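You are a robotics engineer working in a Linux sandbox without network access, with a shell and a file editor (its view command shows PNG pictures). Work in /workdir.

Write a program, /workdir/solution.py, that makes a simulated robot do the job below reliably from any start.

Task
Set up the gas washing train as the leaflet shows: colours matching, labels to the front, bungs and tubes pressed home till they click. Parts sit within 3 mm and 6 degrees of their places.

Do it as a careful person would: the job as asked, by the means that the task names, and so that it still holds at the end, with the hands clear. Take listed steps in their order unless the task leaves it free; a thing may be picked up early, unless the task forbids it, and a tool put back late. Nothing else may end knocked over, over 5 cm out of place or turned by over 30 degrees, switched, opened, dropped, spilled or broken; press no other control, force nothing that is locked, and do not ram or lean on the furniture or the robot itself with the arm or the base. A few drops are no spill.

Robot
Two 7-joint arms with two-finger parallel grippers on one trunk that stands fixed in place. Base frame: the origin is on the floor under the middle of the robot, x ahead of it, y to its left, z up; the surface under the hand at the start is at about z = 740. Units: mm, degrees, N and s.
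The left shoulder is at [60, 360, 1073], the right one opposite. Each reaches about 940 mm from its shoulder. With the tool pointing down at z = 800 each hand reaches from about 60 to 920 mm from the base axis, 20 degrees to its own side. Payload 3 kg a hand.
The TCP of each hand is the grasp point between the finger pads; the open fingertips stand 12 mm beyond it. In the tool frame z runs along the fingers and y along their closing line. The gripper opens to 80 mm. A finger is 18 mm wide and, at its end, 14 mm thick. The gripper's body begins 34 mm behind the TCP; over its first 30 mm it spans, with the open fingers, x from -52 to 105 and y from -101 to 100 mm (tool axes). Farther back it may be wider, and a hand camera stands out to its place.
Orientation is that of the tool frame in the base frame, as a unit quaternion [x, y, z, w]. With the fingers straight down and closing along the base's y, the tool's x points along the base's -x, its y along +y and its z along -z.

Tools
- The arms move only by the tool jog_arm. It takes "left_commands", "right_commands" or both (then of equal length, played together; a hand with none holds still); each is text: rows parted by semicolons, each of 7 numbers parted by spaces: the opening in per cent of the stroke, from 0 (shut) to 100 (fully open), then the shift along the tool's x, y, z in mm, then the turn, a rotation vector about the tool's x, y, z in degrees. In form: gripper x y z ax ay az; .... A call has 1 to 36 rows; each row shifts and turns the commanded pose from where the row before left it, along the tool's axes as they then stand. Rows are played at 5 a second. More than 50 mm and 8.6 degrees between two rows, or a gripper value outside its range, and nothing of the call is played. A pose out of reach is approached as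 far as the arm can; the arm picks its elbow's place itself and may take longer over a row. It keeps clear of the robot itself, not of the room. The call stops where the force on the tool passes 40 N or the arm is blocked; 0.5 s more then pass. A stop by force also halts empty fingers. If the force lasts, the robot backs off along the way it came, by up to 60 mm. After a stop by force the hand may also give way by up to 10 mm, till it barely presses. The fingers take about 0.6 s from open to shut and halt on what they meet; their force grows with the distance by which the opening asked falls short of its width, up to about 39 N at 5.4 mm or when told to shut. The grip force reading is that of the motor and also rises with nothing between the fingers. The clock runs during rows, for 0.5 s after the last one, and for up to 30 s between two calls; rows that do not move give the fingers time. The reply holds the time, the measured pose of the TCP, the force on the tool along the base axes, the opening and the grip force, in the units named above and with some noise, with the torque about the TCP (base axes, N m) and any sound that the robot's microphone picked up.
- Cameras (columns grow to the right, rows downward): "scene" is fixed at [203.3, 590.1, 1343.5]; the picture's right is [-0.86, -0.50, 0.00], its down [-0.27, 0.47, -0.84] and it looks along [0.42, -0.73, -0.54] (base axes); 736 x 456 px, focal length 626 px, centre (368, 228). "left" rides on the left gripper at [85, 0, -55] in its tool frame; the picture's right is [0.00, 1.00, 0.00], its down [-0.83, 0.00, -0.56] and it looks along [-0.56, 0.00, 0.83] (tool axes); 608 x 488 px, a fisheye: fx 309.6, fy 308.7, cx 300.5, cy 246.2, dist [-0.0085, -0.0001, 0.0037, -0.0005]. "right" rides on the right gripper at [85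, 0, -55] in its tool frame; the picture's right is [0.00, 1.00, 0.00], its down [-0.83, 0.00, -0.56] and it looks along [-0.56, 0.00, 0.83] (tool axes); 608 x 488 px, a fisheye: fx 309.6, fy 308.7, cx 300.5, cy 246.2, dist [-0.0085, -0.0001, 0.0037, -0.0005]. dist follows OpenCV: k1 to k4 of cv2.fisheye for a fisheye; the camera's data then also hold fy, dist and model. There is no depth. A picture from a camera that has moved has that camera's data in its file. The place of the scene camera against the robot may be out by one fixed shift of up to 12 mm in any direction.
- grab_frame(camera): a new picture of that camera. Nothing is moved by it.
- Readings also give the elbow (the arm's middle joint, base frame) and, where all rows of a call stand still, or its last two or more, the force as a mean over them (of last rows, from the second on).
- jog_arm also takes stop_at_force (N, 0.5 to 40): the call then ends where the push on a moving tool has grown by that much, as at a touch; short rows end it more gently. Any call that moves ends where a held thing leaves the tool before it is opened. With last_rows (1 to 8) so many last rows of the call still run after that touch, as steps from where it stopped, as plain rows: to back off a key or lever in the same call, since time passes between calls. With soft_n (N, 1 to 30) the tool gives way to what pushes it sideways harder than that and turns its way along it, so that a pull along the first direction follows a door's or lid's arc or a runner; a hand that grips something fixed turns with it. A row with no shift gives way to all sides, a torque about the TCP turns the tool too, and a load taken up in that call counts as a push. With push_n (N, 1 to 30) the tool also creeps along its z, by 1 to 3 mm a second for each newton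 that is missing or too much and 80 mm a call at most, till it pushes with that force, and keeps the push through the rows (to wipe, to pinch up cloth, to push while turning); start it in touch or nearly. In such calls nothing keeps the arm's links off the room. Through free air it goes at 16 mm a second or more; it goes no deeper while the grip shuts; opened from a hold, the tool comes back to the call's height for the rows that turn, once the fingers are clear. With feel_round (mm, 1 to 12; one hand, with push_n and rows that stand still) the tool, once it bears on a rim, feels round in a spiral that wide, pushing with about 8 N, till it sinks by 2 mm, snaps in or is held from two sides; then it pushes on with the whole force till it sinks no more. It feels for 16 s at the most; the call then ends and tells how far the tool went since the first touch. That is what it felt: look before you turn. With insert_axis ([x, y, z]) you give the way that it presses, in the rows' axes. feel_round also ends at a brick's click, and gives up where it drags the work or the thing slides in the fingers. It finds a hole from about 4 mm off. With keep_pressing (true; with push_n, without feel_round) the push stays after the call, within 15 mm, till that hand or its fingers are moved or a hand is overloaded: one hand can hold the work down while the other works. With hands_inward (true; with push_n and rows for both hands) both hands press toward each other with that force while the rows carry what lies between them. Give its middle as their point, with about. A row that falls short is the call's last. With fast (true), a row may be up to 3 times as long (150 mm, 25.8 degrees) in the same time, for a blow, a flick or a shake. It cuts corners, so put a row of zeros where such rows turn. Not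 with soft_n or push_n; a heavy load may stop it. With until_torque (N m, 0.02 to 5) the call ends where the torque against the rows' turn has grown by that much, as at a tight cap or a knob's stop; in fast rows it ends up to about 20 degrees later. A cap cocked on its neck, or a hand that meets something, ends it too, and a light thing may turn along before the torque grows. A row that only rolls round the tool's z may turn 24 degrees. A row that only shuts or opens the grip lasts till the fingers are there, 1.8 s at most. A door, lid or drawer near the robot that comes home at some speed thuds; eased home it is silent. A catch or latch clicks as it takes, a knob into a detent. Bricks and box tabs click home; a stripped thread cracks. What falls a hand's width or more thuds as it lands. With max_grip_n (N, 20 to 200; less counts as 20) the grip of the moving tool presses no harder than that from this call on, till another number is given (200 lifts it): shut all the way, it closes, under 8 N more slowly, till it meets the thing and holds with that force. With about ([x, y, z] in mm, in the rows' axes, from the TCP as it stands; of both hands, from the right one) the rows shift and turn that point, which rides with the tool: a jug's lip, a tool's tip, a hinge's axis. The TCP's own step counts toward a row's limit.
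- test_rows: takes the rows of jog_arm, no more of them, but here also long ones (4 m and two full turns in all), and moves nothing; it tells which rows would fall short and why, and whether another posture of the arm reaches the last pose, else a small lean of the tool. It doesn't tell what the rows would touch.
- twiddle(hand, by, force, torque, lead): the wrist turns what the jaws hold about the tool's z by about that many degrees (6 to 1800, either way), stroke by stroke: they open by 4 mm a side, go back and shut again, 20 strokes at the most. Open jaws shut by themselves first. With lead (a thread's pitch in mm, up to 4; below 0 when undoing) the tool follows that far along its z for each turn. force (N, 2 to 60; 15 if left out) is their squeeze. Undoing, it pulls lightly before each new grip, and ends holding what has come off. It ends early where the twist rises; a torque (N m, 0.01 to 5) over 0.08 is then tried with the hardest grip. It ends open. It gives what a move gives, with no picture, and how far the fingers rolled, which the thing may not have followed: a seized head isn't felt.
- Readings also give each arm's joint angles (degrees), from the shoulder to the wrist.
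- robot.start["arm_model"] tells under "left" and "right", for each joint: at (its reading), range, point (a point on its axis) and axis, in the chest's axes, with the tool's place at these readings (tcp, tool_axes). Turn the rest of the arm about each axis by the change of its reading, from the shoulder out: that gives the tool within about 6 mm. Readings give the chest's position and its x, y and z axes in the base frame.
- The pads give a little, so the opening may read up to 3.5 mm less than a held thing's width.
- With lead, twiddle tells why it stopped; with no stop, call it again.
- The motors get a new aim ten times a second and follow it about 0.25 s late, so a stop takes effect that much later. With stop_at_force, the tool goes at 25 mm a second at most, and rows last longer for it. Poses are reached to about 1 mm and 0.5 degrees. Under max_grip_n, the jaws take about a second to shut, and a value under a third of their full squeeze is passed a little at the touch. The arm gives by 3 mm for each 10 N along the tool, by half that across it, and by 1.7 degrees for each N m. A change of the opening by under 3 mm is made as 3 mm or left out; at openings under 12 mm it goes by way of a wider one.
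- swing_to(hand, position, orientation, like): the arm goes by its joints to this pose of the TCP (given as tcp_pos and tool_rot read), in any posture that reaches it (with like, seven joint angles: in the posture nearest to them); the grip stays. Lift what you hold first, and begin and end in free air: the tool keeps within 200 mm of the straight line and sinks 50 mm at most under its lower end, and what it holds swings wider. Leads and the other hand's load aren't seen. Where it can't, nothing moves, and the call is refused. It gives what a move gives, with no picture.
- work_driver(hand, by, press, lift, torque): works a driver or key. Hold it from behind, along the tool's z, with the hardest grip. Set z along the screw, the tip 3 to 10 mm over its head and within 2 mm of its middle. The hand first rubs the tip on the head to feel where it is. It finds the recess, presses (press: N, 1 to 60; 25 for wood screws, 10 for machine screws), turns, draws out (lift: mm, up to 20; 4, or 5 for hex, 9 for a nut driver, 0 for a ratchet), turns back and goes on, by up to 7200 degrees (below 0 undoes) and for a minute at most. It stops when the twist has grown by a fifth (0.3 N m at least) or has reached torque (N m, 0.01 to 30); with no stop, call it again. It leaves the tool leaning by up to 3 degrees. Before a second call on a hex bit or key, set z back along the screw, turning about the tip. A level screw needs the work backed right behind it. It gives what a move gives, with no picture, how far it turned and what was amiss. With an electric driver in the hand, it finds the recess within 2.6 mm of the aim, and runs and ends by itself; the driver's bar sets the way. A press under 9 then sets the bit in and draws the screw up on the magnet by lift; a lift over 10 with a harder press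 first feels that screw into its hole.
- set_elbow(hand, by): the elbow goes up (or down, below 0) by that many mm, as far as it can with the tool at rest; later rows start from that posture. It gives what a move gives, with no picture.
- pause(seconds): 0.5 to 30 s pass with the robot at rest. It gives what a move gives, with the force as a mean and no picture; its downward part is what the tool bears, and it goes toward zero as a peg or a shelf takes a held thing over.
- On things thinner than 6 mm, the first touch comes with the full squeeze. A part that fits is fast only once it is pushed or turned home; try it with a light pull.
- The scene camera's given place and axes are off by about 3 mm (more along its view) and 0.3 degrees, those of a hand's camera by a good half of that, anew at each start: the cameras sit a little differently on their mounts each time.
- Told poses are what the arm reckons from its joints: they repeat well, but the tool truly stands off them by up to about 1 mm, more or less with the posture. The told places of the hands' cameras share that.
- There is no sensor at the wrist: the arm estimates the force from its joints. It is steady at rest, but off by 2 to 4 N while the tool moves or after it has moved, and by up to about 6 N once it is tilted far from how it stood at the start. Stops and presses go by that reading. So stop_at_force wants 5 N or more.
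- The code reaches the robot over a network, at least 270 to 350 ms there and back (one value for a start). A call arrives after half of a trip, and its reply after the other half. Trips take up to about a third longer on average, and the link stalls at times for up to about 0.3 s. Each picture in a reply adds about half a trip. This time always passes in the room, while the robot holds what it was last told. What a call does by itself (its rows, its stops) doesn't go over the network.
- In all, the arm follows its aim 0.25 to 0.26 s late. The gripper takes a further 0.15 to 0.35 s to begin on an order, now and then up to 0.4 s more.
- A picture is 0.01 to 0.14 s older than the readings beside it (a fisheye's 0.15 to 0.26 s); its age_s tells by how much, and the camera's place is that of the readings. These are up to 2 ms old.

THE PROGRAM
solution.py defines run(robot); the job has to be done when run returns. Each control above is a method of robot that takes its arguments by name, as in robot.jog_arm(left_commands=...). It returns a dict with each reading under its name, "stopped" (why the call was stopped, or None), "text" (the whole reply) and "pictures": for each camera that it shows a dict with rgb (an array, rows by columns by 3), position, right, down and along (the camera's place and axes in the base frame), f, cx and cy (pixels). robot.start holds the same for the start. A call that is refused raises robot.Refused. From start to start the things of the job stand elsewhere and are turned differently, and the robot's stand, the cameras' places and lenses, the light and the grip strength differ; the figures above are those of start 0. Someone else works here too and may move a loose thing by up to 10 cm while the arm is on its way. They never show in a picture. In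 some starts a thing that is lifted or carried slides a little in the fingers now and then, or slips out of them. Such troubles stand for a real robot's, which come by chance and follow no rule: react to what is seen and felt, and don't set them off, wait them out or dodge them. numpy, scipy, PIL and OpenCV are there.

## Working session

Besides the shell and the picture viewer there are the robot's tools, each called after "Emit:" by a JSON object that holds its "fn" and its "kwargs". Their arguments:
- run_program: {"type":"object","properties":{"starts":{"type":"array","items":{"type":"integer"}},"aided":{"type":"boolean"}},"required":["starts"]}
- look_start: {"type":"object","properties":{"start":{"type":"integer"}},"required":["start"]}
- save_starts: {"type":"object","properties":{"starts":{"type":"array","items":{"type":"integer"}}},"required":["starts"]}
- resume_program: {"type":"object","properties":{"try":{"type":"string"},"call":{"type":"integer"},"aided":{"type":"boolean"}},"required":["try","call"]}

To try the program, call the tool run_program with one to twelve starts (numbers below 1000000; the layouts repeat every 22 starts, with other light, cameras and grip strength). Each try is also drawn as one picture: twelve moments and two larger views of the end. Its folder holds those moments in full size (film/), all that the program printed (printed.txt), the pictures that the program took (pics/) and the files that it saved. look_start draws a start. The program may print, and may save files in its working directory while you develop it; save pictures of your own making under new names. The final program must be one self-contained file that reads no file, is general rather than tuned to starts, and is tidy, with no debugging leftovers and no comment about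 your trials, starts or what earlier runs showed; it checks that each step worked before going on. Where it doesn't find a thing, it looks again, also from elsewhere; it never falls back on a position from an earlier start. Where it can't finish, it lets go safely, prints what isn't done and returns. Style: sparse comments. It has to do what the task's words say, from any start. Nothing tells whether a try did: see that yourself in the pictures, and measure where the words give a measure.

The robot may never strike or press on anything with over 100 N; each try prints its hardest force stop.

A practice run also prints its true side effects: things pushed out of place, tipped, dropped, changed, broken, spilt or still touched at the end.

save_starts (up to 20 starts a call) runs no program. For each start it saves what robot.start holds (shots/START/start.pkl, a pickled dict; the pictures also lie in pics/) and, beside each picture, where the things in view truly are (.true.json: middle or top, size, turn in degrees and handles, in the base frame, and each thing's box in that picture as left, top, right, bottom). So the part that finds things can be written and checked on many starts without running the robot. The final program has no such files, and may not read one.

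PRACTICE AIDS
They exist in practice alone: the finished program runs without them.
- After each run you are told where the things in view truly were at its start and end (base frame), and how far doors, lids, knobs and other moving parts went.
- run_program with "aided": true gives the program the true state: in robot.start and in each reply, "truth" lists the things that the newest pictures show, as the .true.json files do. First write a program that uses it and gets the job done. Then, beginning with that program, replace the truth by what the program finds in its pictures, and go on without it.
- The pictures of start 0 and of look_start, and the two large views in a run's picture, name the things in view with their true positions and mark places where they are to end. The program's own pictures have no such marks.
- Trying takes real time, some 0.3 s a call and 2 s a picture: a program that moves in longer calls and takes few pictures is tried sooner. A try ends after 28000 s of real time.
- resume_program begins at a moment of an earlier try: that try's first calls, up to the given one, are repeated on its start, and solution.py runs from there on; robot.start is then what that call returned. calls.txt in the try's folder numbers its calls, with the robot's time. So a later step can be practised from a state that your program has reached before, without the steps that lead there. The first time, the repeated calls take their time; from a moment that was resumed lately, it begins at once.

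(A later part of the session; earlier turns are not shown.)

```bash
cd /workdir; sed -n 1,330p src/e_parts.py
```

```text
# ---------------------------------------------------------------- parts

# A round stretch of a part that the fingers may pinch: how far behind its middle the TCP may stay, how far askew.
Grip = collections.namedtuple("Grip", "centre axis radius half backs skew cost")


def search_grid(near, step, z):
    if near is None:
        return floor_grid(np.arange(330, 1000, step), np.arange(-520, 480, step), z)
    span = np.arange(-140, 140, step)
    return floor_grid(near[0] + span, near[1] + span, z)


def pointing(axis):
    """A rotation whose z is the axis and whose y is about level."""
    side = unit(np.cross(Z, axis) if abs(axis[2]) < 0.96 else np.cross(axis, X))
    return np.array([np.cross(side, axis), side, axis]).T


def hold(point, yaw, pitch=0.0, roll=0.0):
    """A tool pose from above, leaning by pitch about its closing line and by roll across it."""
    return frame(point, tool_rotation(yaw) @ turn(X, roll) @ turn(Y, pitch))


@functools.cache
def slants():
    """Tool rotations from above with any yaw and many a lean, and how far they lean."""
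    ways = itertools.product(np.arange(0, 360, 7.5), range(-28, 57, 7), (0, -8, 8, -17, 17, -28, 28))
    rotations = np.array([hold((0, 0, 0), yaw, pitch, roll)[:3, :3] for yaw, pitch, roll in ways])
    return rotations, np.degrees(np.arccos(np.minimum(-rotations[:, 2, 2], 1)))


def lying_hold(point, radius, yaw, pitch):
    """A tool pose that pinches a rod along z, of this radius, as deep as the bench under it allows."""
    tool = hold(point, yaw, pitch)
    return shifted(tool, (radius - np.abs(turn(Y, pitch)[0]) @ (9, 0, 12) - 0.7) * unit(tool[:3, 2] * (1, 1, 0)))


def lying(height, tilt, spin=0):
    return frame(height * Z, turn(Y, tilt) @ turn(Z, spin))


def rings(*levels, count=8):
    """Points round the z axis, for each (height, radius)."""
    return np.array([radius * heading(a) + z * Z for z, radius in levels for a in np.arange(count) * 360 / count])


def lattice(xs, ys, zs):
    return np.array(list(itertools.product(xs, ys, zs)), float)


class Part:
    """A part's shape, how to find it and how to hold it. Its z points up when it is in place."""
    rods, round, rolls, lift, tip, firm = (), False, False, 30, (0, 0, 0), 0
    entered, leeway, give = 6, 1.0, 2.5
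    play, depths = (3, 0.2, 3, 1, 4, 1), range(6, 130, 12)

    def __init__(self, name, colour, place, seats=()):
        self.name, self.colour, self.place, self.seats = name, colour, place, seats
        self.pose, self.done, self.shifts = None, False, 0
        self.fallen, self.last_seen, self.failures = False, None, []

    def grasp_table(self, fitting):
        """The tool's poses in the part's frame, the widths between the pads, and the costs."""
        rows = list(self.grasps(fitting))
        if not fitting and (self.fallen or lean(self.pose) > 15):
            rows += [row for grip in self.grips for row in self.pinches(grip)]
        return [np.array(column) for column in zip(*rows)]

    def pinches(self, grip):
        """Ways to pick the part up from however it lies."""
        centre, axis = apply(self.pose, grip.centre), self.pose[:3, :3] @ grip.axis
        rotations, leans = turn(Z, bearing(axis)) @ slants()[0], slants()[1]
        skews = np.arcsin(np.minimum(np.abs(rotations[:, :, 1] @ axis), 0.99))
        askew = np.minimum((2 * grip.radius + 18 * np.sin(skews)) / np.cos(skews),
                           2 * grip.radius * np.cos(skews) + 2 * grip.half * np.sin(skews))
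        widths = 2 * grip.radius + 4 * ((askew - 2 * grip.radius + 0.5) // 4)
        sunk = np.abs(rotations[:, 2]) @ (9, grip.radius + 18, 12) + 0.7 - (centre[2] - TABLE)
        least = np.maximum(sunk / -rotations[:, 2, 2], grip.backs[0])
        for backs in (least, least + 3.5):
            tools = inverse(self.pose) @ frames(centre - backs[:, None] * rotations[:, :, 2], Rotation.from_matrix(rotations))
            costs = grip.cost + leans / 20 + backs / 10 + (np.degrees(skews) / min(0.55 * grip.skew, 34)) ** 2
            usable = (np.degrees(skews) < grip.skew) & (backs < grip.backs[1])
            yield from zip(tools[usable], widths[usable], costs[usable])

    def swivelled(self, grasps, share=1.0):
        """The grasps as they are when the part is fitted."""
        return grasps

    def solids_at(self, pose):
        return [(pose @ own, half, corner) for own, half, corner in self.solids]

    def outlines(self, pose, view):
        eye = apply(inverse(pose), view.eye)
        lines = [rod_outline(np.array(a, float), np.array(b, float), radius, radius, eye) for a, b, radius in self.rods]
        return [(self.colour + " tint", 0.015, placed(np.concatenate(lines, 1), pose))]

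    def held_outlines(self, pose, view):
        return self.outlines(pose, view)

    def fit(self, views, pose):
        return fit_level(views, self.outlines, pose, reaches=(12, 6, 3, 2))

    def refit(self, views, bench):
        return self.fit(views, self.pose)

    def shown(self, view, pose):
        """The share of the part's plainer outlines in view that lies on or near an edge."""
        hits, count = 0, 0
        for name, floor, outline in (line for line in self.outlines(pose, view) if line[1] > 0.01):
            at, normal, good, seen = find_edges(view, name, outline, 4, floor)
            hits += (good & (np.linalg.norm(at - view.project(outline[0]), axis=1) < 2.5)).sum()
            count += seen.sum()
        return hits / count if count > 8 else 1.0

    def fit_held(self, views, grasp, more=lambda pose, view: []):
        """The grasp as it truly is, from views given in the tool's frame."""
        def pose(x):
            return nudged(np.eye(4), x) @ inverse(grasp)

        def outlines(x, view):  # x[6] lets blur thicken the outline, which else would pass for nearness
            return [(name, floor, np.stack([points + x[6] * inward, along, inward]))
                    for name, floor, (points, along, inward) in self.held_outlines(pose(x), view)] + more(pose(x), view)

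        play = (2.5, 0.3, 2.5, 4, 4, 4) if self.fallen else self.play
        x, share = fit_outline(views, outlines, np.zeros(7), np.r_[play, 3] / 3, (16, 8, 4, 2))
        return inverse(pose(x)), share

    def find(self, views, bench, near=None):
        """The part's pose, or None if the views don't show it."""
        guess = self.guess(views, bench, near)
        if guess is None:
            return None
        pose, share = self.fit(nearest_views(views, guess[:3, 3], 4), guess)
        return pose if share > 0.3 else guess

    def home(self, tray, views=()):
        """Where the part goes, from what it goes into, which the views (if any) show."""
        pose = tray @ self.place
        if all(seat.done for seat, _ in self.seats):
            points = [seat.opening(views, x) for seat, x in self.seats]
            pose[:2, 3] = np.mean(points, 0)[:2]
            if len(points) == 2:
                pose[:3, :3] = turn(Z, bearing(points[1] - points[0]))
        return pose

    def homes(self, home):
        """The poses in which the part may be let go."""
        return self.turned(home, range(0, 360, 15) if self.round else (0,))

    def turned(self, pose, yaws):
        """The pose turned about the part's tip."""
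        return np.array([pose @ frame(self.tip, turn(Z, yaw)) @ frame(-np.array(self.tip)) for yaw in yaws])

    def likeness(self, views, poses):
        """How well the views show the part's marks at each of these poses."""
        return sum(weight * mosaic(views, name or self.colour, carried(poses, points)).mean(1)
                   for name, weight, points in self.marks)

    def unrest(self, poses, solids):
        """A cost for floating over what is there or sinking into it, and a small one for lying high."""
        points = np.vstack(part_points(self, np.eye(4)))
        world = carried(poses, points[:, :3])
        gaps = np.min([distance(shape, world) for shape in solids] + [world[..., 2] - TABLE], 0) - points[:, 3] + 1.5
        return 0.03 * np.maximum(np.abs(gaps.min(1)) - 1, 0) + 0.004 * np.minimum(world[..., 2].mean(1) - TABLE, 35)

    def tumble(self, views, solids, poses, spreads, level=False):
        """Improves poses by chance steps of these sizes, dropping the worse ones. Returns the best and its score."""
        random, about = np.random.default_rng(0), frame(self.anchor, poses[0, :3, :3].T if level else np.eye(3))
        freedom = (1, 1, 0, 0, 0, 2.5) if level else (1, 1, 1, 2.5, 2.5, 2.5)
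        middle = apply(poses[0], self.anchor)
        solids = [shape for shape in solids if distance(shape, middle) < 130]
        for spread in spreads:
            steps = random.normal(size=(900 // len(poses), len(poses), 6)) * spread * freedom
            steps *= random.random(steps.shape) < 0.6
            steps[0] = 0
            moves = frames(steps[..., :3].reshape(-1, 3), Rotation.from_rotvec(np.radians(steps[..., 3:].reshape(-1, 3))))
            tries = (poses @ about @ moves.reshape(len(steps), -1, 4, 4) @ inverse(about)).reshape(-1, 4, 4)
            scores = (self.likeness(views, tries) - self.unrest(tries, solids)).reshape(len(steps), -1)
            order = np.argsort(-scores.max(0))[:max(2 * len(poses) // 3, 2)]
            poses = tries.reshape(len(steps), -1, 4, 4)[scores.argmax(0)[order], order]
        return poses[0], scores.max()

    def likeliest(self, views, solids):
        """The likeliest pose of the part however it may lie, and its score."""
        def doubt(points):
            away = points - (points if self.last_seen is None else self.last_seen)
            return 0.001 * np.maximum(np.linalg.norm(away[..., :2], axis=-1) - 150, 0)

        grids = [search_grid(None, 4.0, TABLE + z) for z in self.depths]
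        layers = [mosaic(views, self.marks[0][0] or self.colour, grid) for grid in grids]
        cells = np.ravel([cv2.blur(layer, (3, 3)) - cv2.blur(layer, (25, 25)) for layer in layers])
        spots, cells = np.reshape(grids, (-1, 3))[cells > 0.15], cells[cells > 0.15]
        room = np.min([distance(shape, spots) for shape in solids], 0)
        cells *= (room > self.depths[0] - 5) * np.maximum(1 - 2 * doubt(spots), 0.1)
        best = None, 0.0
        for _ in range(6):
            if not cells.any() or best[1] > 0.9:
                break
            away = np.linalg.norm(spots - spots[cells.argmax()], axis=1)
            seeds = np.resize(spots[(away < 25) & (cells > 0.7 * cells.max())], (4000, 3))
            near, cells = nearest_views(views, seeds.mean(0), 5), cells * (away > 45)
            yaws = Rotation.from_rotvec(np.arange(len(seeds))[:, None] * Z)
            flats = frames(0 * seeds + TABLE * Z, yaws) @ np.resize(self.lies, (len(seeds), 4, 4))
            strays = np.random.default_rng(0).uniform(-1.3, 1.3, seeds.shape) * self.depths[0]
            flats[:, :2, 3] += (seeds + strays - carried(flats, self.anchor[None])[:, 0])[:, :2]
            poses = np.vstack([frames(seeds, Rotation.random(len(seeds), 0)) @ frame(-self.anchor), flats])
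            poses = poses[np.argsort(self.unrest(poses, []) / 3 - self.likeness(near, poses))[:60]]
            pose, score = self.refit_fallen(near, solids, self.tumble(near, solids, poses, (6, 5, 4, 3, 2.5, 2, 1.5))[0])
            best = max(best, (pose, score - doubt(pose[:3, 3])), key=lambda fit: fit[1])
        return best

    def refit_fallen(self, views, solids, pose, twins=None):
        """Improves a pose, trying the ways of lying that look much like it too, and lays it flat if it nearly is."""
        twins = [pose @ frame(self.anchor, twin) @ frame(-self.anchor) for twin in twins or self.twins]
        fits = [self.tumble(views, solids, np.array([twin] * 2), (3, 2, 1.2, 0.8, 0.5)) for twin in twins]
        pose, score = max(fits, key=lambda fit: fit[1])
        if self.rolls:
            pose = frame(pose[:3, 3], pointing(pose[:3, 2]))
        for lie in self.lies:
            off = pose[:3, :3] @ lie[:3, :3].T
            flat = upright(0, 0, TABLE, bearing(off[:, 0] - np.cross(Z, off[:, 1]))) @ lie
            shift = apply(pose, self.anchor) - apply(flat, self.anchor)
            if lean(off) < 14 and abs(shift[2]) < 6:
                flats = np.array([shifted(flat, shift * (1, 1, 0))] * 2)
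                flat, flat_score = self.tumble(views, solids, flats, (2, 1.2, 0.6), level=True)
                return flat if flat_score > score - 0.2 else pose, score
        return pose, score - 0.08

    def find_anyhow(self, views, solids):
        """Takes the likeliest pose of all for the part's, unless the one found the usual way is as likely."""
        pose, score = self.likeliest(views, solids)
        if score < 0.5:
            return
        if self.pose is not None:
            usual, found = (self.likeness(nearest_views(views, apply(p, self.anchor), 5), p[None])[0] for p in (self.pose, pose))
            away, tilt = np.linalg.norm(apply(pose, self.anchor) - apply(self.pose, self.anchor)), pose[:3, 2] @ self.pose[:3, 2]
            if usual > found - 0.15 or away < 6 and tilt > 0.96:
                return
        self.pose, self.fallen = pose, True

    def resting(self):
        """How the part has to rest on the bench to be fitted from there."""
        return self.lies[0]

    def lettings(self):
        """The poses over a spot on the bench in which the part may be let go, with their costs."""
        return [(self.resting(), 0)]

    def as_it_is(self):
        """The part's pose, brought down over a spot on the bench."""
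        pose = frame(rotation=self.pose[:3, :3]) @ frame(-self.anchor)
        points = np.vstack(part_points(self, pose))
        return raised(pose, (points[:, 3] - 1.5 - points[:, 2]).max())


class Bottle(Part):
    """Origin under its foot; the label faces -y."""
    solids = [solid((0, 0, 30), (25, 25, 30), 6), solid((0, 0, 63), (25, 25, 5), 25), solid((0, 0, 74), (22, 22, 10), 22)]
    catches, hover, lift = (17,), 27, 33
    grips = [Grip(80 * Z, Z, 21.5, 4, (0, 3), 12, 1)]
    lies = [np.eye(4)] + [lying(25, 90, spin) for spin in range(0, 360, 90)]
    anchor, depths = 42 * Z, (25, 45, 65)
    twins = [turn(X, flip) @ turn(Z, face) for flip in (0, 180) for face in range(0, 360, 90)]
    marks = [("foreign", 0.8, np.vstack([lattice((-21, 21), (-21, 21), (3, 20, 40, 57)), rings((81, 18))])),
             ("foreign", -0.8, np.vstack([lattice((-27, 27), (-27, 27), (-3, 20, 40, 66, 76)), rings((88, 20))])),
             ("", 0.6, lattice((-13, 0, 13), (-25,), (32, 54))), ("", 0.2, lattice((-13, 13), (-25,), (38, 48))),
             ("", -0.5, np.vstack([lattice((-20, 20), (-25,), (33, 43, 53)), lattice((-11, 0, 11), (-25,), (25, 61))])),
             ("dark", 0.3, rings((81, 19), count=12))]

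    def grasps(self, fitting):
        for pitch in (0, -15, 15, -30, 30):
            yield hold(57 * Z + pitch / 3.5 * Y, 90, pitch), 50, abs(pitch) / 12
        for yaw, pitch in itertools.product(range(0, 360, 10), range(-36, 37, 6)) if not fitting else ():
            yield hold(80 * Z, yaw, pitch), 43, 1 + abs(pitch) / 12

    def lettings(self):
        return [(lie, lean(lie) / 9) for lie in self.lies[:5 if self.fallen else 1]]

    def home(self, tray, views=()):
        def outlines(pose, view):
            return [("light", 0.02, placed(rectangle((0, 0, 18.3), 25.75, 25.75, 1, (14, 14)), pose))]

        pose = tray @ self.place
        seen, share = fit_level(views, outlines, pose, (2, 2, 0.05), (4, 2)) if views else (pose, 0)
        return seen if share > 0.3 else pose

    def opening(self, views, x):
        if views:
            pose, share = self.fit(views, self.pose)
            if share > 0.3 and gap(pose, self.pose)[0] < 3:
                self.pose = pose
        return self.pose[:3, 3]

    def guess(self, views, bench, near):
        def ring(points):
            r = np.linalg.norm(points, axis=-1)
            return np.abs(r - 19) < 2.2, (r < 12) | (np.abs(r - 25.5) < 2.5)

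        found, feet = [], []
        for z, around in ((0, near), (6, bench.tray[:, 3]), (23, bench.tray[:, 3])):
            grid = search_grid(around, 2.0, TABLE + z + 81)
            found += [(score, x, y, TABLE + z) for score, x, y, _ in
                      match(mosaic(views, "dark", grid), grid, ring, 30, count=4, apart=45) if score > 0.27]
        for _, *foot in sorted(found, reverse=True):
            if bench.bears(foot) and len(feet) < 4 and all(np.linalg.norm(foot - other) > 45 for other in feet):
                feet.append(np.array(foot))
        if not feet:
            return None
        yaws = np.arange(0, 360, 4.0)
        labels = np.array([[self.label_scores(views, foot, yaws, colour) for foot in feet] for colour in COLOURS])
        for colour, k in zip(*linear_sum_assignment(labels.max(2), maximize=True)):
            if COLOURS[colour] == self.colour:
                return upright(*feet[k], yaws[labels[colour, k].argmax()])
        return None

    @staticmethod
    def label_scores(views, foot, yaws, colour):
        """How well a label of this colour shows on the bottle, for each way it may be turned."""
        spots = [(x, -25.2, z) for x in (-12, -4, 4, 12, -21, 21) for z in (33, 43, 53)]
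        points = np.array([apply(upright(*foot, yaw), spots) for yaw in yaws])
        normals, middle = np.array([heading(yaw - 90) for yaw in yaws]), foot + 43 * Z
        total, weight = np.zeros((2, len(yaws)))
        for view in nearest_views(views, middle, 8):
            value, seen = view.warp(colour, points)
            facing = normals @ unit(view.eye - middle)
            share = seen.mean(1) * np.maximum(facing - 0.1, -0.15 * facing)
            total += share * (value[:, :12].mean(1) - 0.7 * value[:, 12:].mean(1))
```

```bash
cd /workdir; sed -n 330,620p src/e_parts.py
```

```text
            total += share * (value[:, :12].mean(1) - 0.7 * value[:, 12:].mean(1))
            weight += share
        return total / (weight + 0.1)

    def outlines(self, pose, view):
        label = placed(rectangle((0, 0, 0), 16, 14, -1, (9, 10)), pose @ frame((0, -25.2, 43), turn(X, 90)))
        facing = -unit(view.eye - apply(pose, (0, -25, 43))) @ pose[:3, 1]
        return [("light", 0.03, placed(circle((0, 0, 80.3), 21.4, 1, 30, apply(inverse(pose), view.eye)), pose)),
                (self.colour + "ness", 0.015 if facing > 0.15 else np.inf, label)]

    def held_outlines(self, pose, view):
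        return self.outlines(pose, view)[1:]

    def fit(self, views, pose):
        return fit_level(views, self.outlines, pose, (10, 10, 10), (8, 4, 2))


class Bung(Part):
    """Origin in the middle of its top; the off-centre hole lies along x."""
    solids = [solid((0, 0, -13), (19.6, 19.6, 13), 19.6)]
    catches, hover, give = (12,), 30, 4.5
    crown, play = [(0, 0, 0)], (0.2, 0.3, 3, 1, 4, 6)
    grips = [Grip(-13 * Z, Z, 18.5, 13, (8, 12), 90, 0)]
    rolls, lies = True, [frame(26 * Z), lying(19.4, 84), lying(0, 180)]
    anchor, twins = -13 * Z, [turn(X, a) for a in (0, 90, 180, 270)] + [turn(Y, 90), turn(Y, 270)]
    marks = [("", 2, rings((-1, 18.2), (-25, 15.6), count=16)), ("", -2, rings((1.5, 21.5), (-27.5, 18.4), count=16))]

    def grasps(self, fitting):
        for yaw, pitch in itertools.product(range(0, 360, 15), (0, -15, 15, -30, 30)[:3 if fitting else 5]):
            yield hold((2 + abs(pitch) / 10) * Z, yaw, pitch), 39, abs(pitch) / 5 + abs(wrap(yaw - 90)) / 150

    def lettings(self):
        """Let go at a slant, it tips onto its foot or, on the way there from its head, onto its side."""
        tilts = itertools.product((10, 20, 30, 84, 96, 108), range(0, 360, 30)) if self.fallen else ()
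        return [(self.lies[0], 0)] + [(lying(max(26 * np.cos(np.radians(tilt)) + 16.7 * np.sin(np.radians(tilt)),
                                                 19.5 * np.sin(np.radians(tilt))), tilt, spin), tilt / 12) for tilt, spin in tilts]

    def opening(self, views, x):
        if views:
            pose, share = fit_level(views, lambda p, view: self.outlines(p, view, (x,)), self.pose, (2, 2, 2), (5, 3, 2))
            if share > 0.3 and gap(pose, self.pose)[0] < 3:
                self.pose = pose
        return apply(self.pose, x * X)

    @staticmethod
    def bare(points, margin):
        """Which points of the top's plane lie this far inside the rim and off the holes."""
        middle, aside = (np.linalg.norm(points[..., :2] - (x, 0), axis=-1) for x in (0, 11))
        return np.minimum(19.6 - middle, np.minimum(middle, aside) - 4) > margin

    def guess(self, views, bench, near):
        grid = search_grid(near, 3.0, TABLE + 26)
        score, x, y, _ = match(mosaic(views, self.colour, grid), grid, patch(19, 19, 19, 12), 33)[0]
        return upright(x, y, TABLE + 26, 0) if score > 0.35 else None

    def outlines(self, pose, view, holes=(0, 11)):
        eye = apply(inverse(pose), view.eye)
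        lines = [circle((0, 0, 0), 19.6, -1, 32, eye)] + [bore(x * X, eye) for x in holes]
        return [(self.colour + "ness", 0.03, placed(np.concatenate(lines, 1), pose))]

    def held_outlines(self, pose, view):
        """The rubber is squashed along the fingers' closing line."""
        squash = max(37.3 - view.opening, 0) / 39
        eye, squashed = apply(inverse(pose), view.eye), frame(pose[:3, 3], np.diag(1 - squash * np.array([0.25, 1, 0])) @ pose[:3, :3])
        holes = np.concatenate([bore(x * X, eye) for x in (0, 11)], 1)
        return [(self.colour + " fill", 0.03, placed(rod_outline(-26 * Z, 0 * Z, 16.7, 19.6, eye, 10), squashed)),
                ("light", 0.03, placed(holes, squashed))]

    def fit(self, views, pose):
        pose, _ = fit_level(views, lambda p, view: self.outlines(p, view, ()), pose, reaches=(10, 5))
        yaws = np.arange(0, 360, 3.0)
        spots = np.array([11 * heading(a) for a in yaws])[:, None] + rings((0, 2), count=6)
        strength = mosaic(views, self.colour + "ness", apply(pose, spots)).mean(1)
        return fit_level(views, self.outlines, pose @ upright(0, 0, 0, yaws[strength.argmin()]), reaches=(3, 2))


class Tube(Part):
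    """A glass part, whose tip goes into the last of its seats first."""
    entered, leeway = 20, 1.7

    def resting(self):
        return max(self.lies, key=lambda lie: lie[2, :3] @ self.pose[2, :3])

    def tip_outlines(self, pose, view, top, with_end):
        """The glass tip in front of the bung, whose pose is top. Its middle is clear: only the walls show its end."""
        eye, tip = apply(inverse(pose), view.eye), self.tip + 2.5 * Z  # the last bit tapers and doesn't show
        sides = rod_outline(tip, tip + 28 * Z, 3, 3, eye, 10)[:, :20] * np.array([1, 1, -1])[:, None, None]
        near = bearing(eye - tip)
        ends = [(tip + 3 * heading(near + a), heading(near + 90), -Z) for a in (-60, -54, -48, 48, 54, 60)]
        outline = placed(np.concatenate([sides, np.stack(ends, 1)], 1) if with_end else sides, pose)
        points, eye = apply(inverse(top), outline[0]), apply(inverse(top), view.eye)
        behind = eye + (points - eye) * eye[2] / (eye[2] - points[:, 2:])
        return [(self.seats[-1][0].colour, np.where(Bung.bare(behind, 1.5), 0.03, np.inf), outline)]


class Link(Tube):
    """Origin in the middle of its sleeve; the long leg hangs at +x."""
    rods = (((-24, 0, 0), (24, 0, 0), 5.9), ((39.5, 0, -30), (39.5, 0, -24), 5), ((-39.5, 0, -30), (-39.5, 0, -24), 5))
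    solids = [solid((0, 0, 0), (6, 6, 42.5), 6, turn(Y, 90)), solid((39.5, 0, -54), (4, 4, 54), 4),
              solid((-39.5, 0, -30), (4, 4, 30), 4)]
    catches, hover, lift, tip, entered = (78, 30), 96, 93, (39.5, 0, -108), 34
    firm, crown, play = 30, [(x, 0, 6) for x in (0, 15, -15, 15)], (1.5, 0.15, 1.5, 4, 4, 0.7)
    grips = [Grip(0 * Z, X, 6, 25, (2, 10), 30, 0)] + [Grip((x, 0, -27), Z, 5, 3, (2, 10), 14, 2) for x in (39.5, -39.5)]
    grips += [Grip((39.5, 0, z), Z, 3, 10, (2, 11), 14, 1 - z / 30) for z in (-50, -63, -76, -89, -100)]
    lies = [lying(6, 88.4, spin) for spin in (90, -90)]
    anchor, twins = 0 * Z, [np.eye(3), turn(Z, 180)]
    marks = [("", 0.6, rings((-21, 3), (0, 3), (21, 3), count=4) @ turn(Y, 90)),
             ("", -0.5, rings((-28, 3), (-18, 9), (0, 9), (18, 9), (28, 3), count=4) @ turn(Y, 90)),
             ("", 0.5, lattice((-42.5, -36.5, 36.5, 42.5), (0,), (-28.5, -25.5))),
             ("glint", 0.4, lattice((39.5,), (0,), range(-102, -40, 6))),
             ("glint", -0.4, lattice((32, 47), (0,), range(-102, -40, 12)))]

    def grasps(self, fitting):
        """With the camera on the short leg's side, the hand has to lean aside for it to see the long one."""
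        for yaw, pitch, roll in itertools.product((180, 0), (0, -15, 15, -30, 30), range(-40, 41, 10)):
            pose = hold((0, 0, 0), yaw, pitch, roll)
            if yaw or abs(roll) >= 20:
                yield shifted(pose, -2 * pose[:3, 2]), 12, abs(pitch) / 12 + abs(roll) / 20 + 0.7 * (yaw == 0)
        for yaw, pitch in itertools.product((90, -90), (-48, -54)) if lean(self.pose) > 45 else ():
            yield lying_hold((39.5, 0, -25), 5.2, yaw, pitch), 10, 2 + 2 * (not fitting)

    def swivelled(self, grasps, share=1.0):
        """Held by the long leg's collar, the link is turned about that till the leg is near the fingers' line."""
        slant = np.degrees(np.arcsin(grasps[:, 1, 2]))
        angles = share * (27 * np.sign(slant) - slant) * (np.abs(grasps[:, 0, 1]) > 0.95)
        collar = np.array([39.5, 0, -27])
        return np.reshape([frame(collar, turn(X, a)) @ frame(-collar) for a in angles], (-1, 4, 4)) @ grasps

    def homes(self, home):
        """A fallen link is first hung into its seat by the long leg alone, and then taken anew by its sleeve."""
        return raised(self.turned(home, range(0, 360, 20)), 37) if self.fallen else home[None]

    def guess(self, views, bench, near):
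        if all(seat.done for seat, _ in self.seats):
            hanging = self.turned(self.home(bench.tray), range(0, 360, 3))
            hanging = np.vstack([raised(hanging, height) for height in range(1, 34, 4)])
            scores = self.likeness(nearest_views(views, hanging[0, :3, 3], 5), hanging)
            if scores.max() > 0.5:
                return hanging[scores.argmax()]
        grid = search_grid(near, 2.0, TABLE + 116)
        score, x, y, yaw = match(mosaic(views, self.colour, grid), grid, patch(24, 6), 38, np.arange(-130, -50, 4.0))[0]
        return upright(x, y, TABLE + 116, yaw) if score > 0.3 else None


class DryingTube(Tube):
    """Origin under its collar."""
    rods, round = (((0, 0, 0), (0, 0, 6), 5.2),), True
    solids = [solid((0, 0, 4.5), (4, 4, 34.5), 4), solid((0, 0, 56.5), (9, 9, 17.5), 9)]
    catches, hover, lift, tip = (30,), 74, 45, (0, 0, -30)
    crown, play = [(0, 0, 74)], (1, 0.2, 0.5, 2, 4, 2)
    grips = [Grip(57 * Z, Z, 8.6, 17, (2, 10), 65, 0), Grip(3 * Z, Z, 5, 3, (2, 10), 45, 3), Grip(-18 * Z, Z, 3, 12, (2, 10), 30, 4)]
    rolls, lies = True, [lying(8.6, 90)]
    anchor, twins = 57 * Z, [np.eye(3), turn(X, 180)]
    marks = [("pale", 0.9, rings((44, 5), (57, 5), (71, 5), count=6)), ("pale", 0.3, rings((3, 3), count=4)),
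             ("pale", -0.9, rings((3, 10), (22, 8), (44, 13), (57, 13), (71, 13), (79, 5), count=6)),
             ("glint", 0.3, lattice((0,), (0,), range(-26, 36, 5))), ("glint", -0.3, rings((-20, 8), (-8, 8), (20, 8), count=4))]

    def grasps(self, fitting):
        for yaw, pitch in itertools.product(range(0, 360, 30), (0, -15, 15, -30, 30, -45, 45)):
            yield hold(59 * Z, yaw, pitch), 17.5, abs(pitch) / 15
        for yaw, pitch in itertools.product(range(0, 360, 30), (-45, -51)):
            yield lying_hold(58 * Z, 8.6, yaw, pitch), 17.5, 4

    def guess(self, views, bench, near):
        feet = apply(bench.rack, np.arange(-160, 160, 1.0)[:, None] * X + 86 * Z)

        def around(name, height, radius):
            return mosaic(views, name, feet[:, None] + rings((height, radius))).mean(1)

        score = (around("white", 5, 3.5) - around("white", 0, 10)) * around("white", 72, 4)
        return frame(feet[score.argmax()], bench.rack[:3, :3]) if score.max() > 0.1 else None

    def held_outlines(self, pose, view):
        return [("whiteness", 0.02, self.outlines(pose, view)[0][2])]

    def fit(self, views, pose):
        return fit_level(views, self.outlines, pose, (10, 10, 0.01), (5, 3, 2))


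class Funnel(Tube):
    """Origin under its collar; the bulb lies along z."""
    rods, round = (((0, 0, 0), (0, 0, 6), 5.2),), True
    solids = [solid((0, 0, -16), (3, 3, 62), 3), solid((0, 0, 3), (5.2, 5.2, 3), 5.2),
              solid((0, 0, 50), (10, 10, 4), 10), solid((0, 0, 65), (15.5, 15.5, 12), 15.5)]
    catches, hover, tip = (78,), 122, (0, 0, -78)
    crown, play = [(0, 0, 77)], (2, 0.3, 2, 3, 3, 3)
    grips = [Grip(62 * Z, Z, 15.5, 11, (2, 9.5), 62, 0), Grip(3 * Z, Z, 5, 3, (2, 10), 14, 2)]
    grips += [Grip(z * Z, Z, 3, 10, (2, 11), 14, 2 - z / 25) for z in (-25, -45, -60)]
    rolls, lies = True, [lying(10.1, 85)]
    anchor, twins = 3 * Z, [np.eye(3), turn(X, 180)]
    marks = [("", 0.6, rings((1.5, 3), (4.5, 3), count=4)), ("", -0.6, rings((-5, 3), (3, 10), (11, 3), count=4)),
             ("glint", 0.7, lattice((0,), (0,), np.r_[-74:-6:6, 12:44:6])), ("glint", -0.7, rings(*((z, 8) for z in (-65, -45, -25, 25)), count=4)),
             ("foreign", 0.4, rings((58, 11), (72, 12), count=6)), ("foreign", -0.4, rings((58, 22), (84, 12), count=6))]

    def grasps(self, fitting):
        """It is held by the bulb so that the hand's camera sees the tip."""
        for roll, pitch in itertools.product((0, -5, 5), (42, 38)):
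            rotation = turn(Y, -85) @ turn(X, roll) @ DOWN @ turn(Y, pitch)
            yield frame(62 * Z, rotation) @ frame(-(2 + abs(roll) / 1.4) * Z), 31, abs(roll) / 7 + (43 - pitch) / 4 + 2 * (not fitting)

    def guess(self, views, bench, near):
        spots = []
        for z in TABLE + np.arange(9, 36, 8.0):
            grid = search_grid(near, 2.5, z)
            peaks = match(mosaic(views, "red", grid), grid, patch(5, 5, 5, 9), 15, count=5)
            spots += [(score, x, y, z) for score, x, y, _ in peaks if score > 0.1]
        collars = []
        for _, *spot in sorted(spots, reverse=True):
            if len(collars) < 4 and all(np.linalg.norm(spot - c) > 25 for c in collars):
                collars.append(np.array(spot))
        score, pose = max((self.along_stem(nearest_views(views, c, 6), c) for c in collars),
                          key=lambda found: found[0], default=(0, None))
        return pose if score > 0.22 else None

    @staticmethod
    def along_stem(views, collar):
        """Looks for the pale stem through a red spot and for the bulb at its end. Returns a score and the pose."""
        span = np.arange(-7, 7.1, 1.0)
        cloud = collar + np.stack(np.meshgrid(span, span, span), -1).reshape(-1, 3)
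        redness = mosaic(views, "red", cloud)
        collar = np.average(cloud, 0, np.maximum(redness - 0.7 * redness.max(), 0) + 1e-9)
        axes = np.array([np.cos(p) * heading(a) + np.sin(p) * Z
                         for a in np.arange(0, 360, 2.0) for p in np.radians(np.arange(-19, 24, 3.0))])
        sides = unit(np.cross(Z, axes))

        def glint(along, across):
            return mosaic(views, "glint", collar + np.asarray(along)[:, None, None] * axes + across * sides).mean(0)

        stem, bulb = np.r_[np.arange(-78, -8, 6.0), np.arange(9, 42, 6.0)], np.arange(52, 72, 6.0)
        score = glint(stem, 0) - (glint(stem, -8) + glint(stem, 8)) / 2
        score += sum(glint(bulb, k) - glint(-bulb, k) for k in (-11, -7, 7, 11)) / 8
        sunk = TABLE - collar[2] + np.maximum(15.5 - 62 * axes[:, 2], 3 + 81 * axes[:, 2])
        score -= 0.04 * np.maximum(sunk - 2, 0)
        best = score.argmax()
        return score[best] * redness.max(), frame(collar - 3 * axes[best], pointing(axes[best]))

    def outlines(self, pose, view):
        eye = apply(inverse(pose), view.eye)
        stem = [rod_outline(a * Z, b * Z, 2.3, 2.3, eye, n)[:, :2 * n] for a, b, n in ((-84, 2, 14), (6, 46, 6))]
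        return super().outlines(pose, view) + [("pallor", 0.006, placed(np.concatenate(stem, 1), pose))]

    def refit(self, views, bench):
        guess = self.guess(views, bench, self.pose[:3, 3]) if len(views) == 2 else None
        return self.fit(views, self.pose if guess is None else guess)

    def fit(self, views, pose):
        x, share = fit_outline(views, lambda x, view: self.outlines(nudged(pose, np.r_[x, 0]), view),
                               np.zeros(5), np.array([2, 3, 3, 2, 1]), (5, 3, 2))
        pose = nudged(pose, np.r_[x, 0])
        aloft = apply(pose, [62 * Z, self.tip])[:, 2] - TABLE - (15.5, 3)
        if aloft.max() < 6:
            flat = upright(*pose[:2, 3], TABLE, bearing(pose[:, 2])) @ self.lies[0]
            return fit_level(views, self.outlines, flat, (2, 2, 1), (3, 2))
        return raised(frame(pose[:3, 3], pointing(pose[:3, 2])), max(-aloft.min(), 0)), share


class Rack(Part):
    """The tubing rack, which may be slid out of the way for a while. Origin under its middle."""
    solids = [solid((0, 0, 2.5), (171, 31, 2.5)), solid((0, 0, 75), (169, 12, 11)),
              solid((-164, 0, 40), (5, 12, 40)), solid((164, 0, 40), (5, 12, 40))]
    anchor, lift = 86 * Z, 0

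    def __init__(self, pose):
        super().__init__("tubing rack", "wood", None)
        self.pose = pose

    def grasps(self, fitting):
        for x, yaw, pitch in itertools.product(range(-150, 151, 15), (0, 180), (0, -15, 15, -30, 30)):
            yield hold((x, 0, 82), yaw, pitch), 24, abs(x) / 100 + abs(pitch) / 12

    def outlines(self, pose, view):
        return rack_outlines(pose, view)

    def refit(self, views, bench):
        return fit_level(views, self.outlines, self.pose, (2, 2, 1), (4, 2))[0], 1.0


def parts_list():
    """The parts in the leaflet's order, each with its place in the tray's frame and the openings it goes into."""
    bottles = [Bottle(c + " bottle", c, frame((x, 0, 6))) for c, x in zip(COLOURS, (-90, 0, 90))]
    red, blue, yellow = [Bung(b.colour + " bung", b.colour, raised(b.place, 98), [(b, 0)]) for b in bottles]
    return bottles + [red, blue, yellow,
                      Link("blue link tube", "blue", frame((-39.5, 0, 134)), [(red, 11), (blue, 0)]),
                      Link("yellow link tube", "yellow", frame((50.5, 0, 134)), [(blue, 11), (yellow, 0)]),
                      Funnel("thistle funnel", "red", frame((-90, 0, 104)), [(red, 0)]),
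                      DryingTube("drying tube", "white", frame((101, 0, 104)), [(yellow, 11)])]
```

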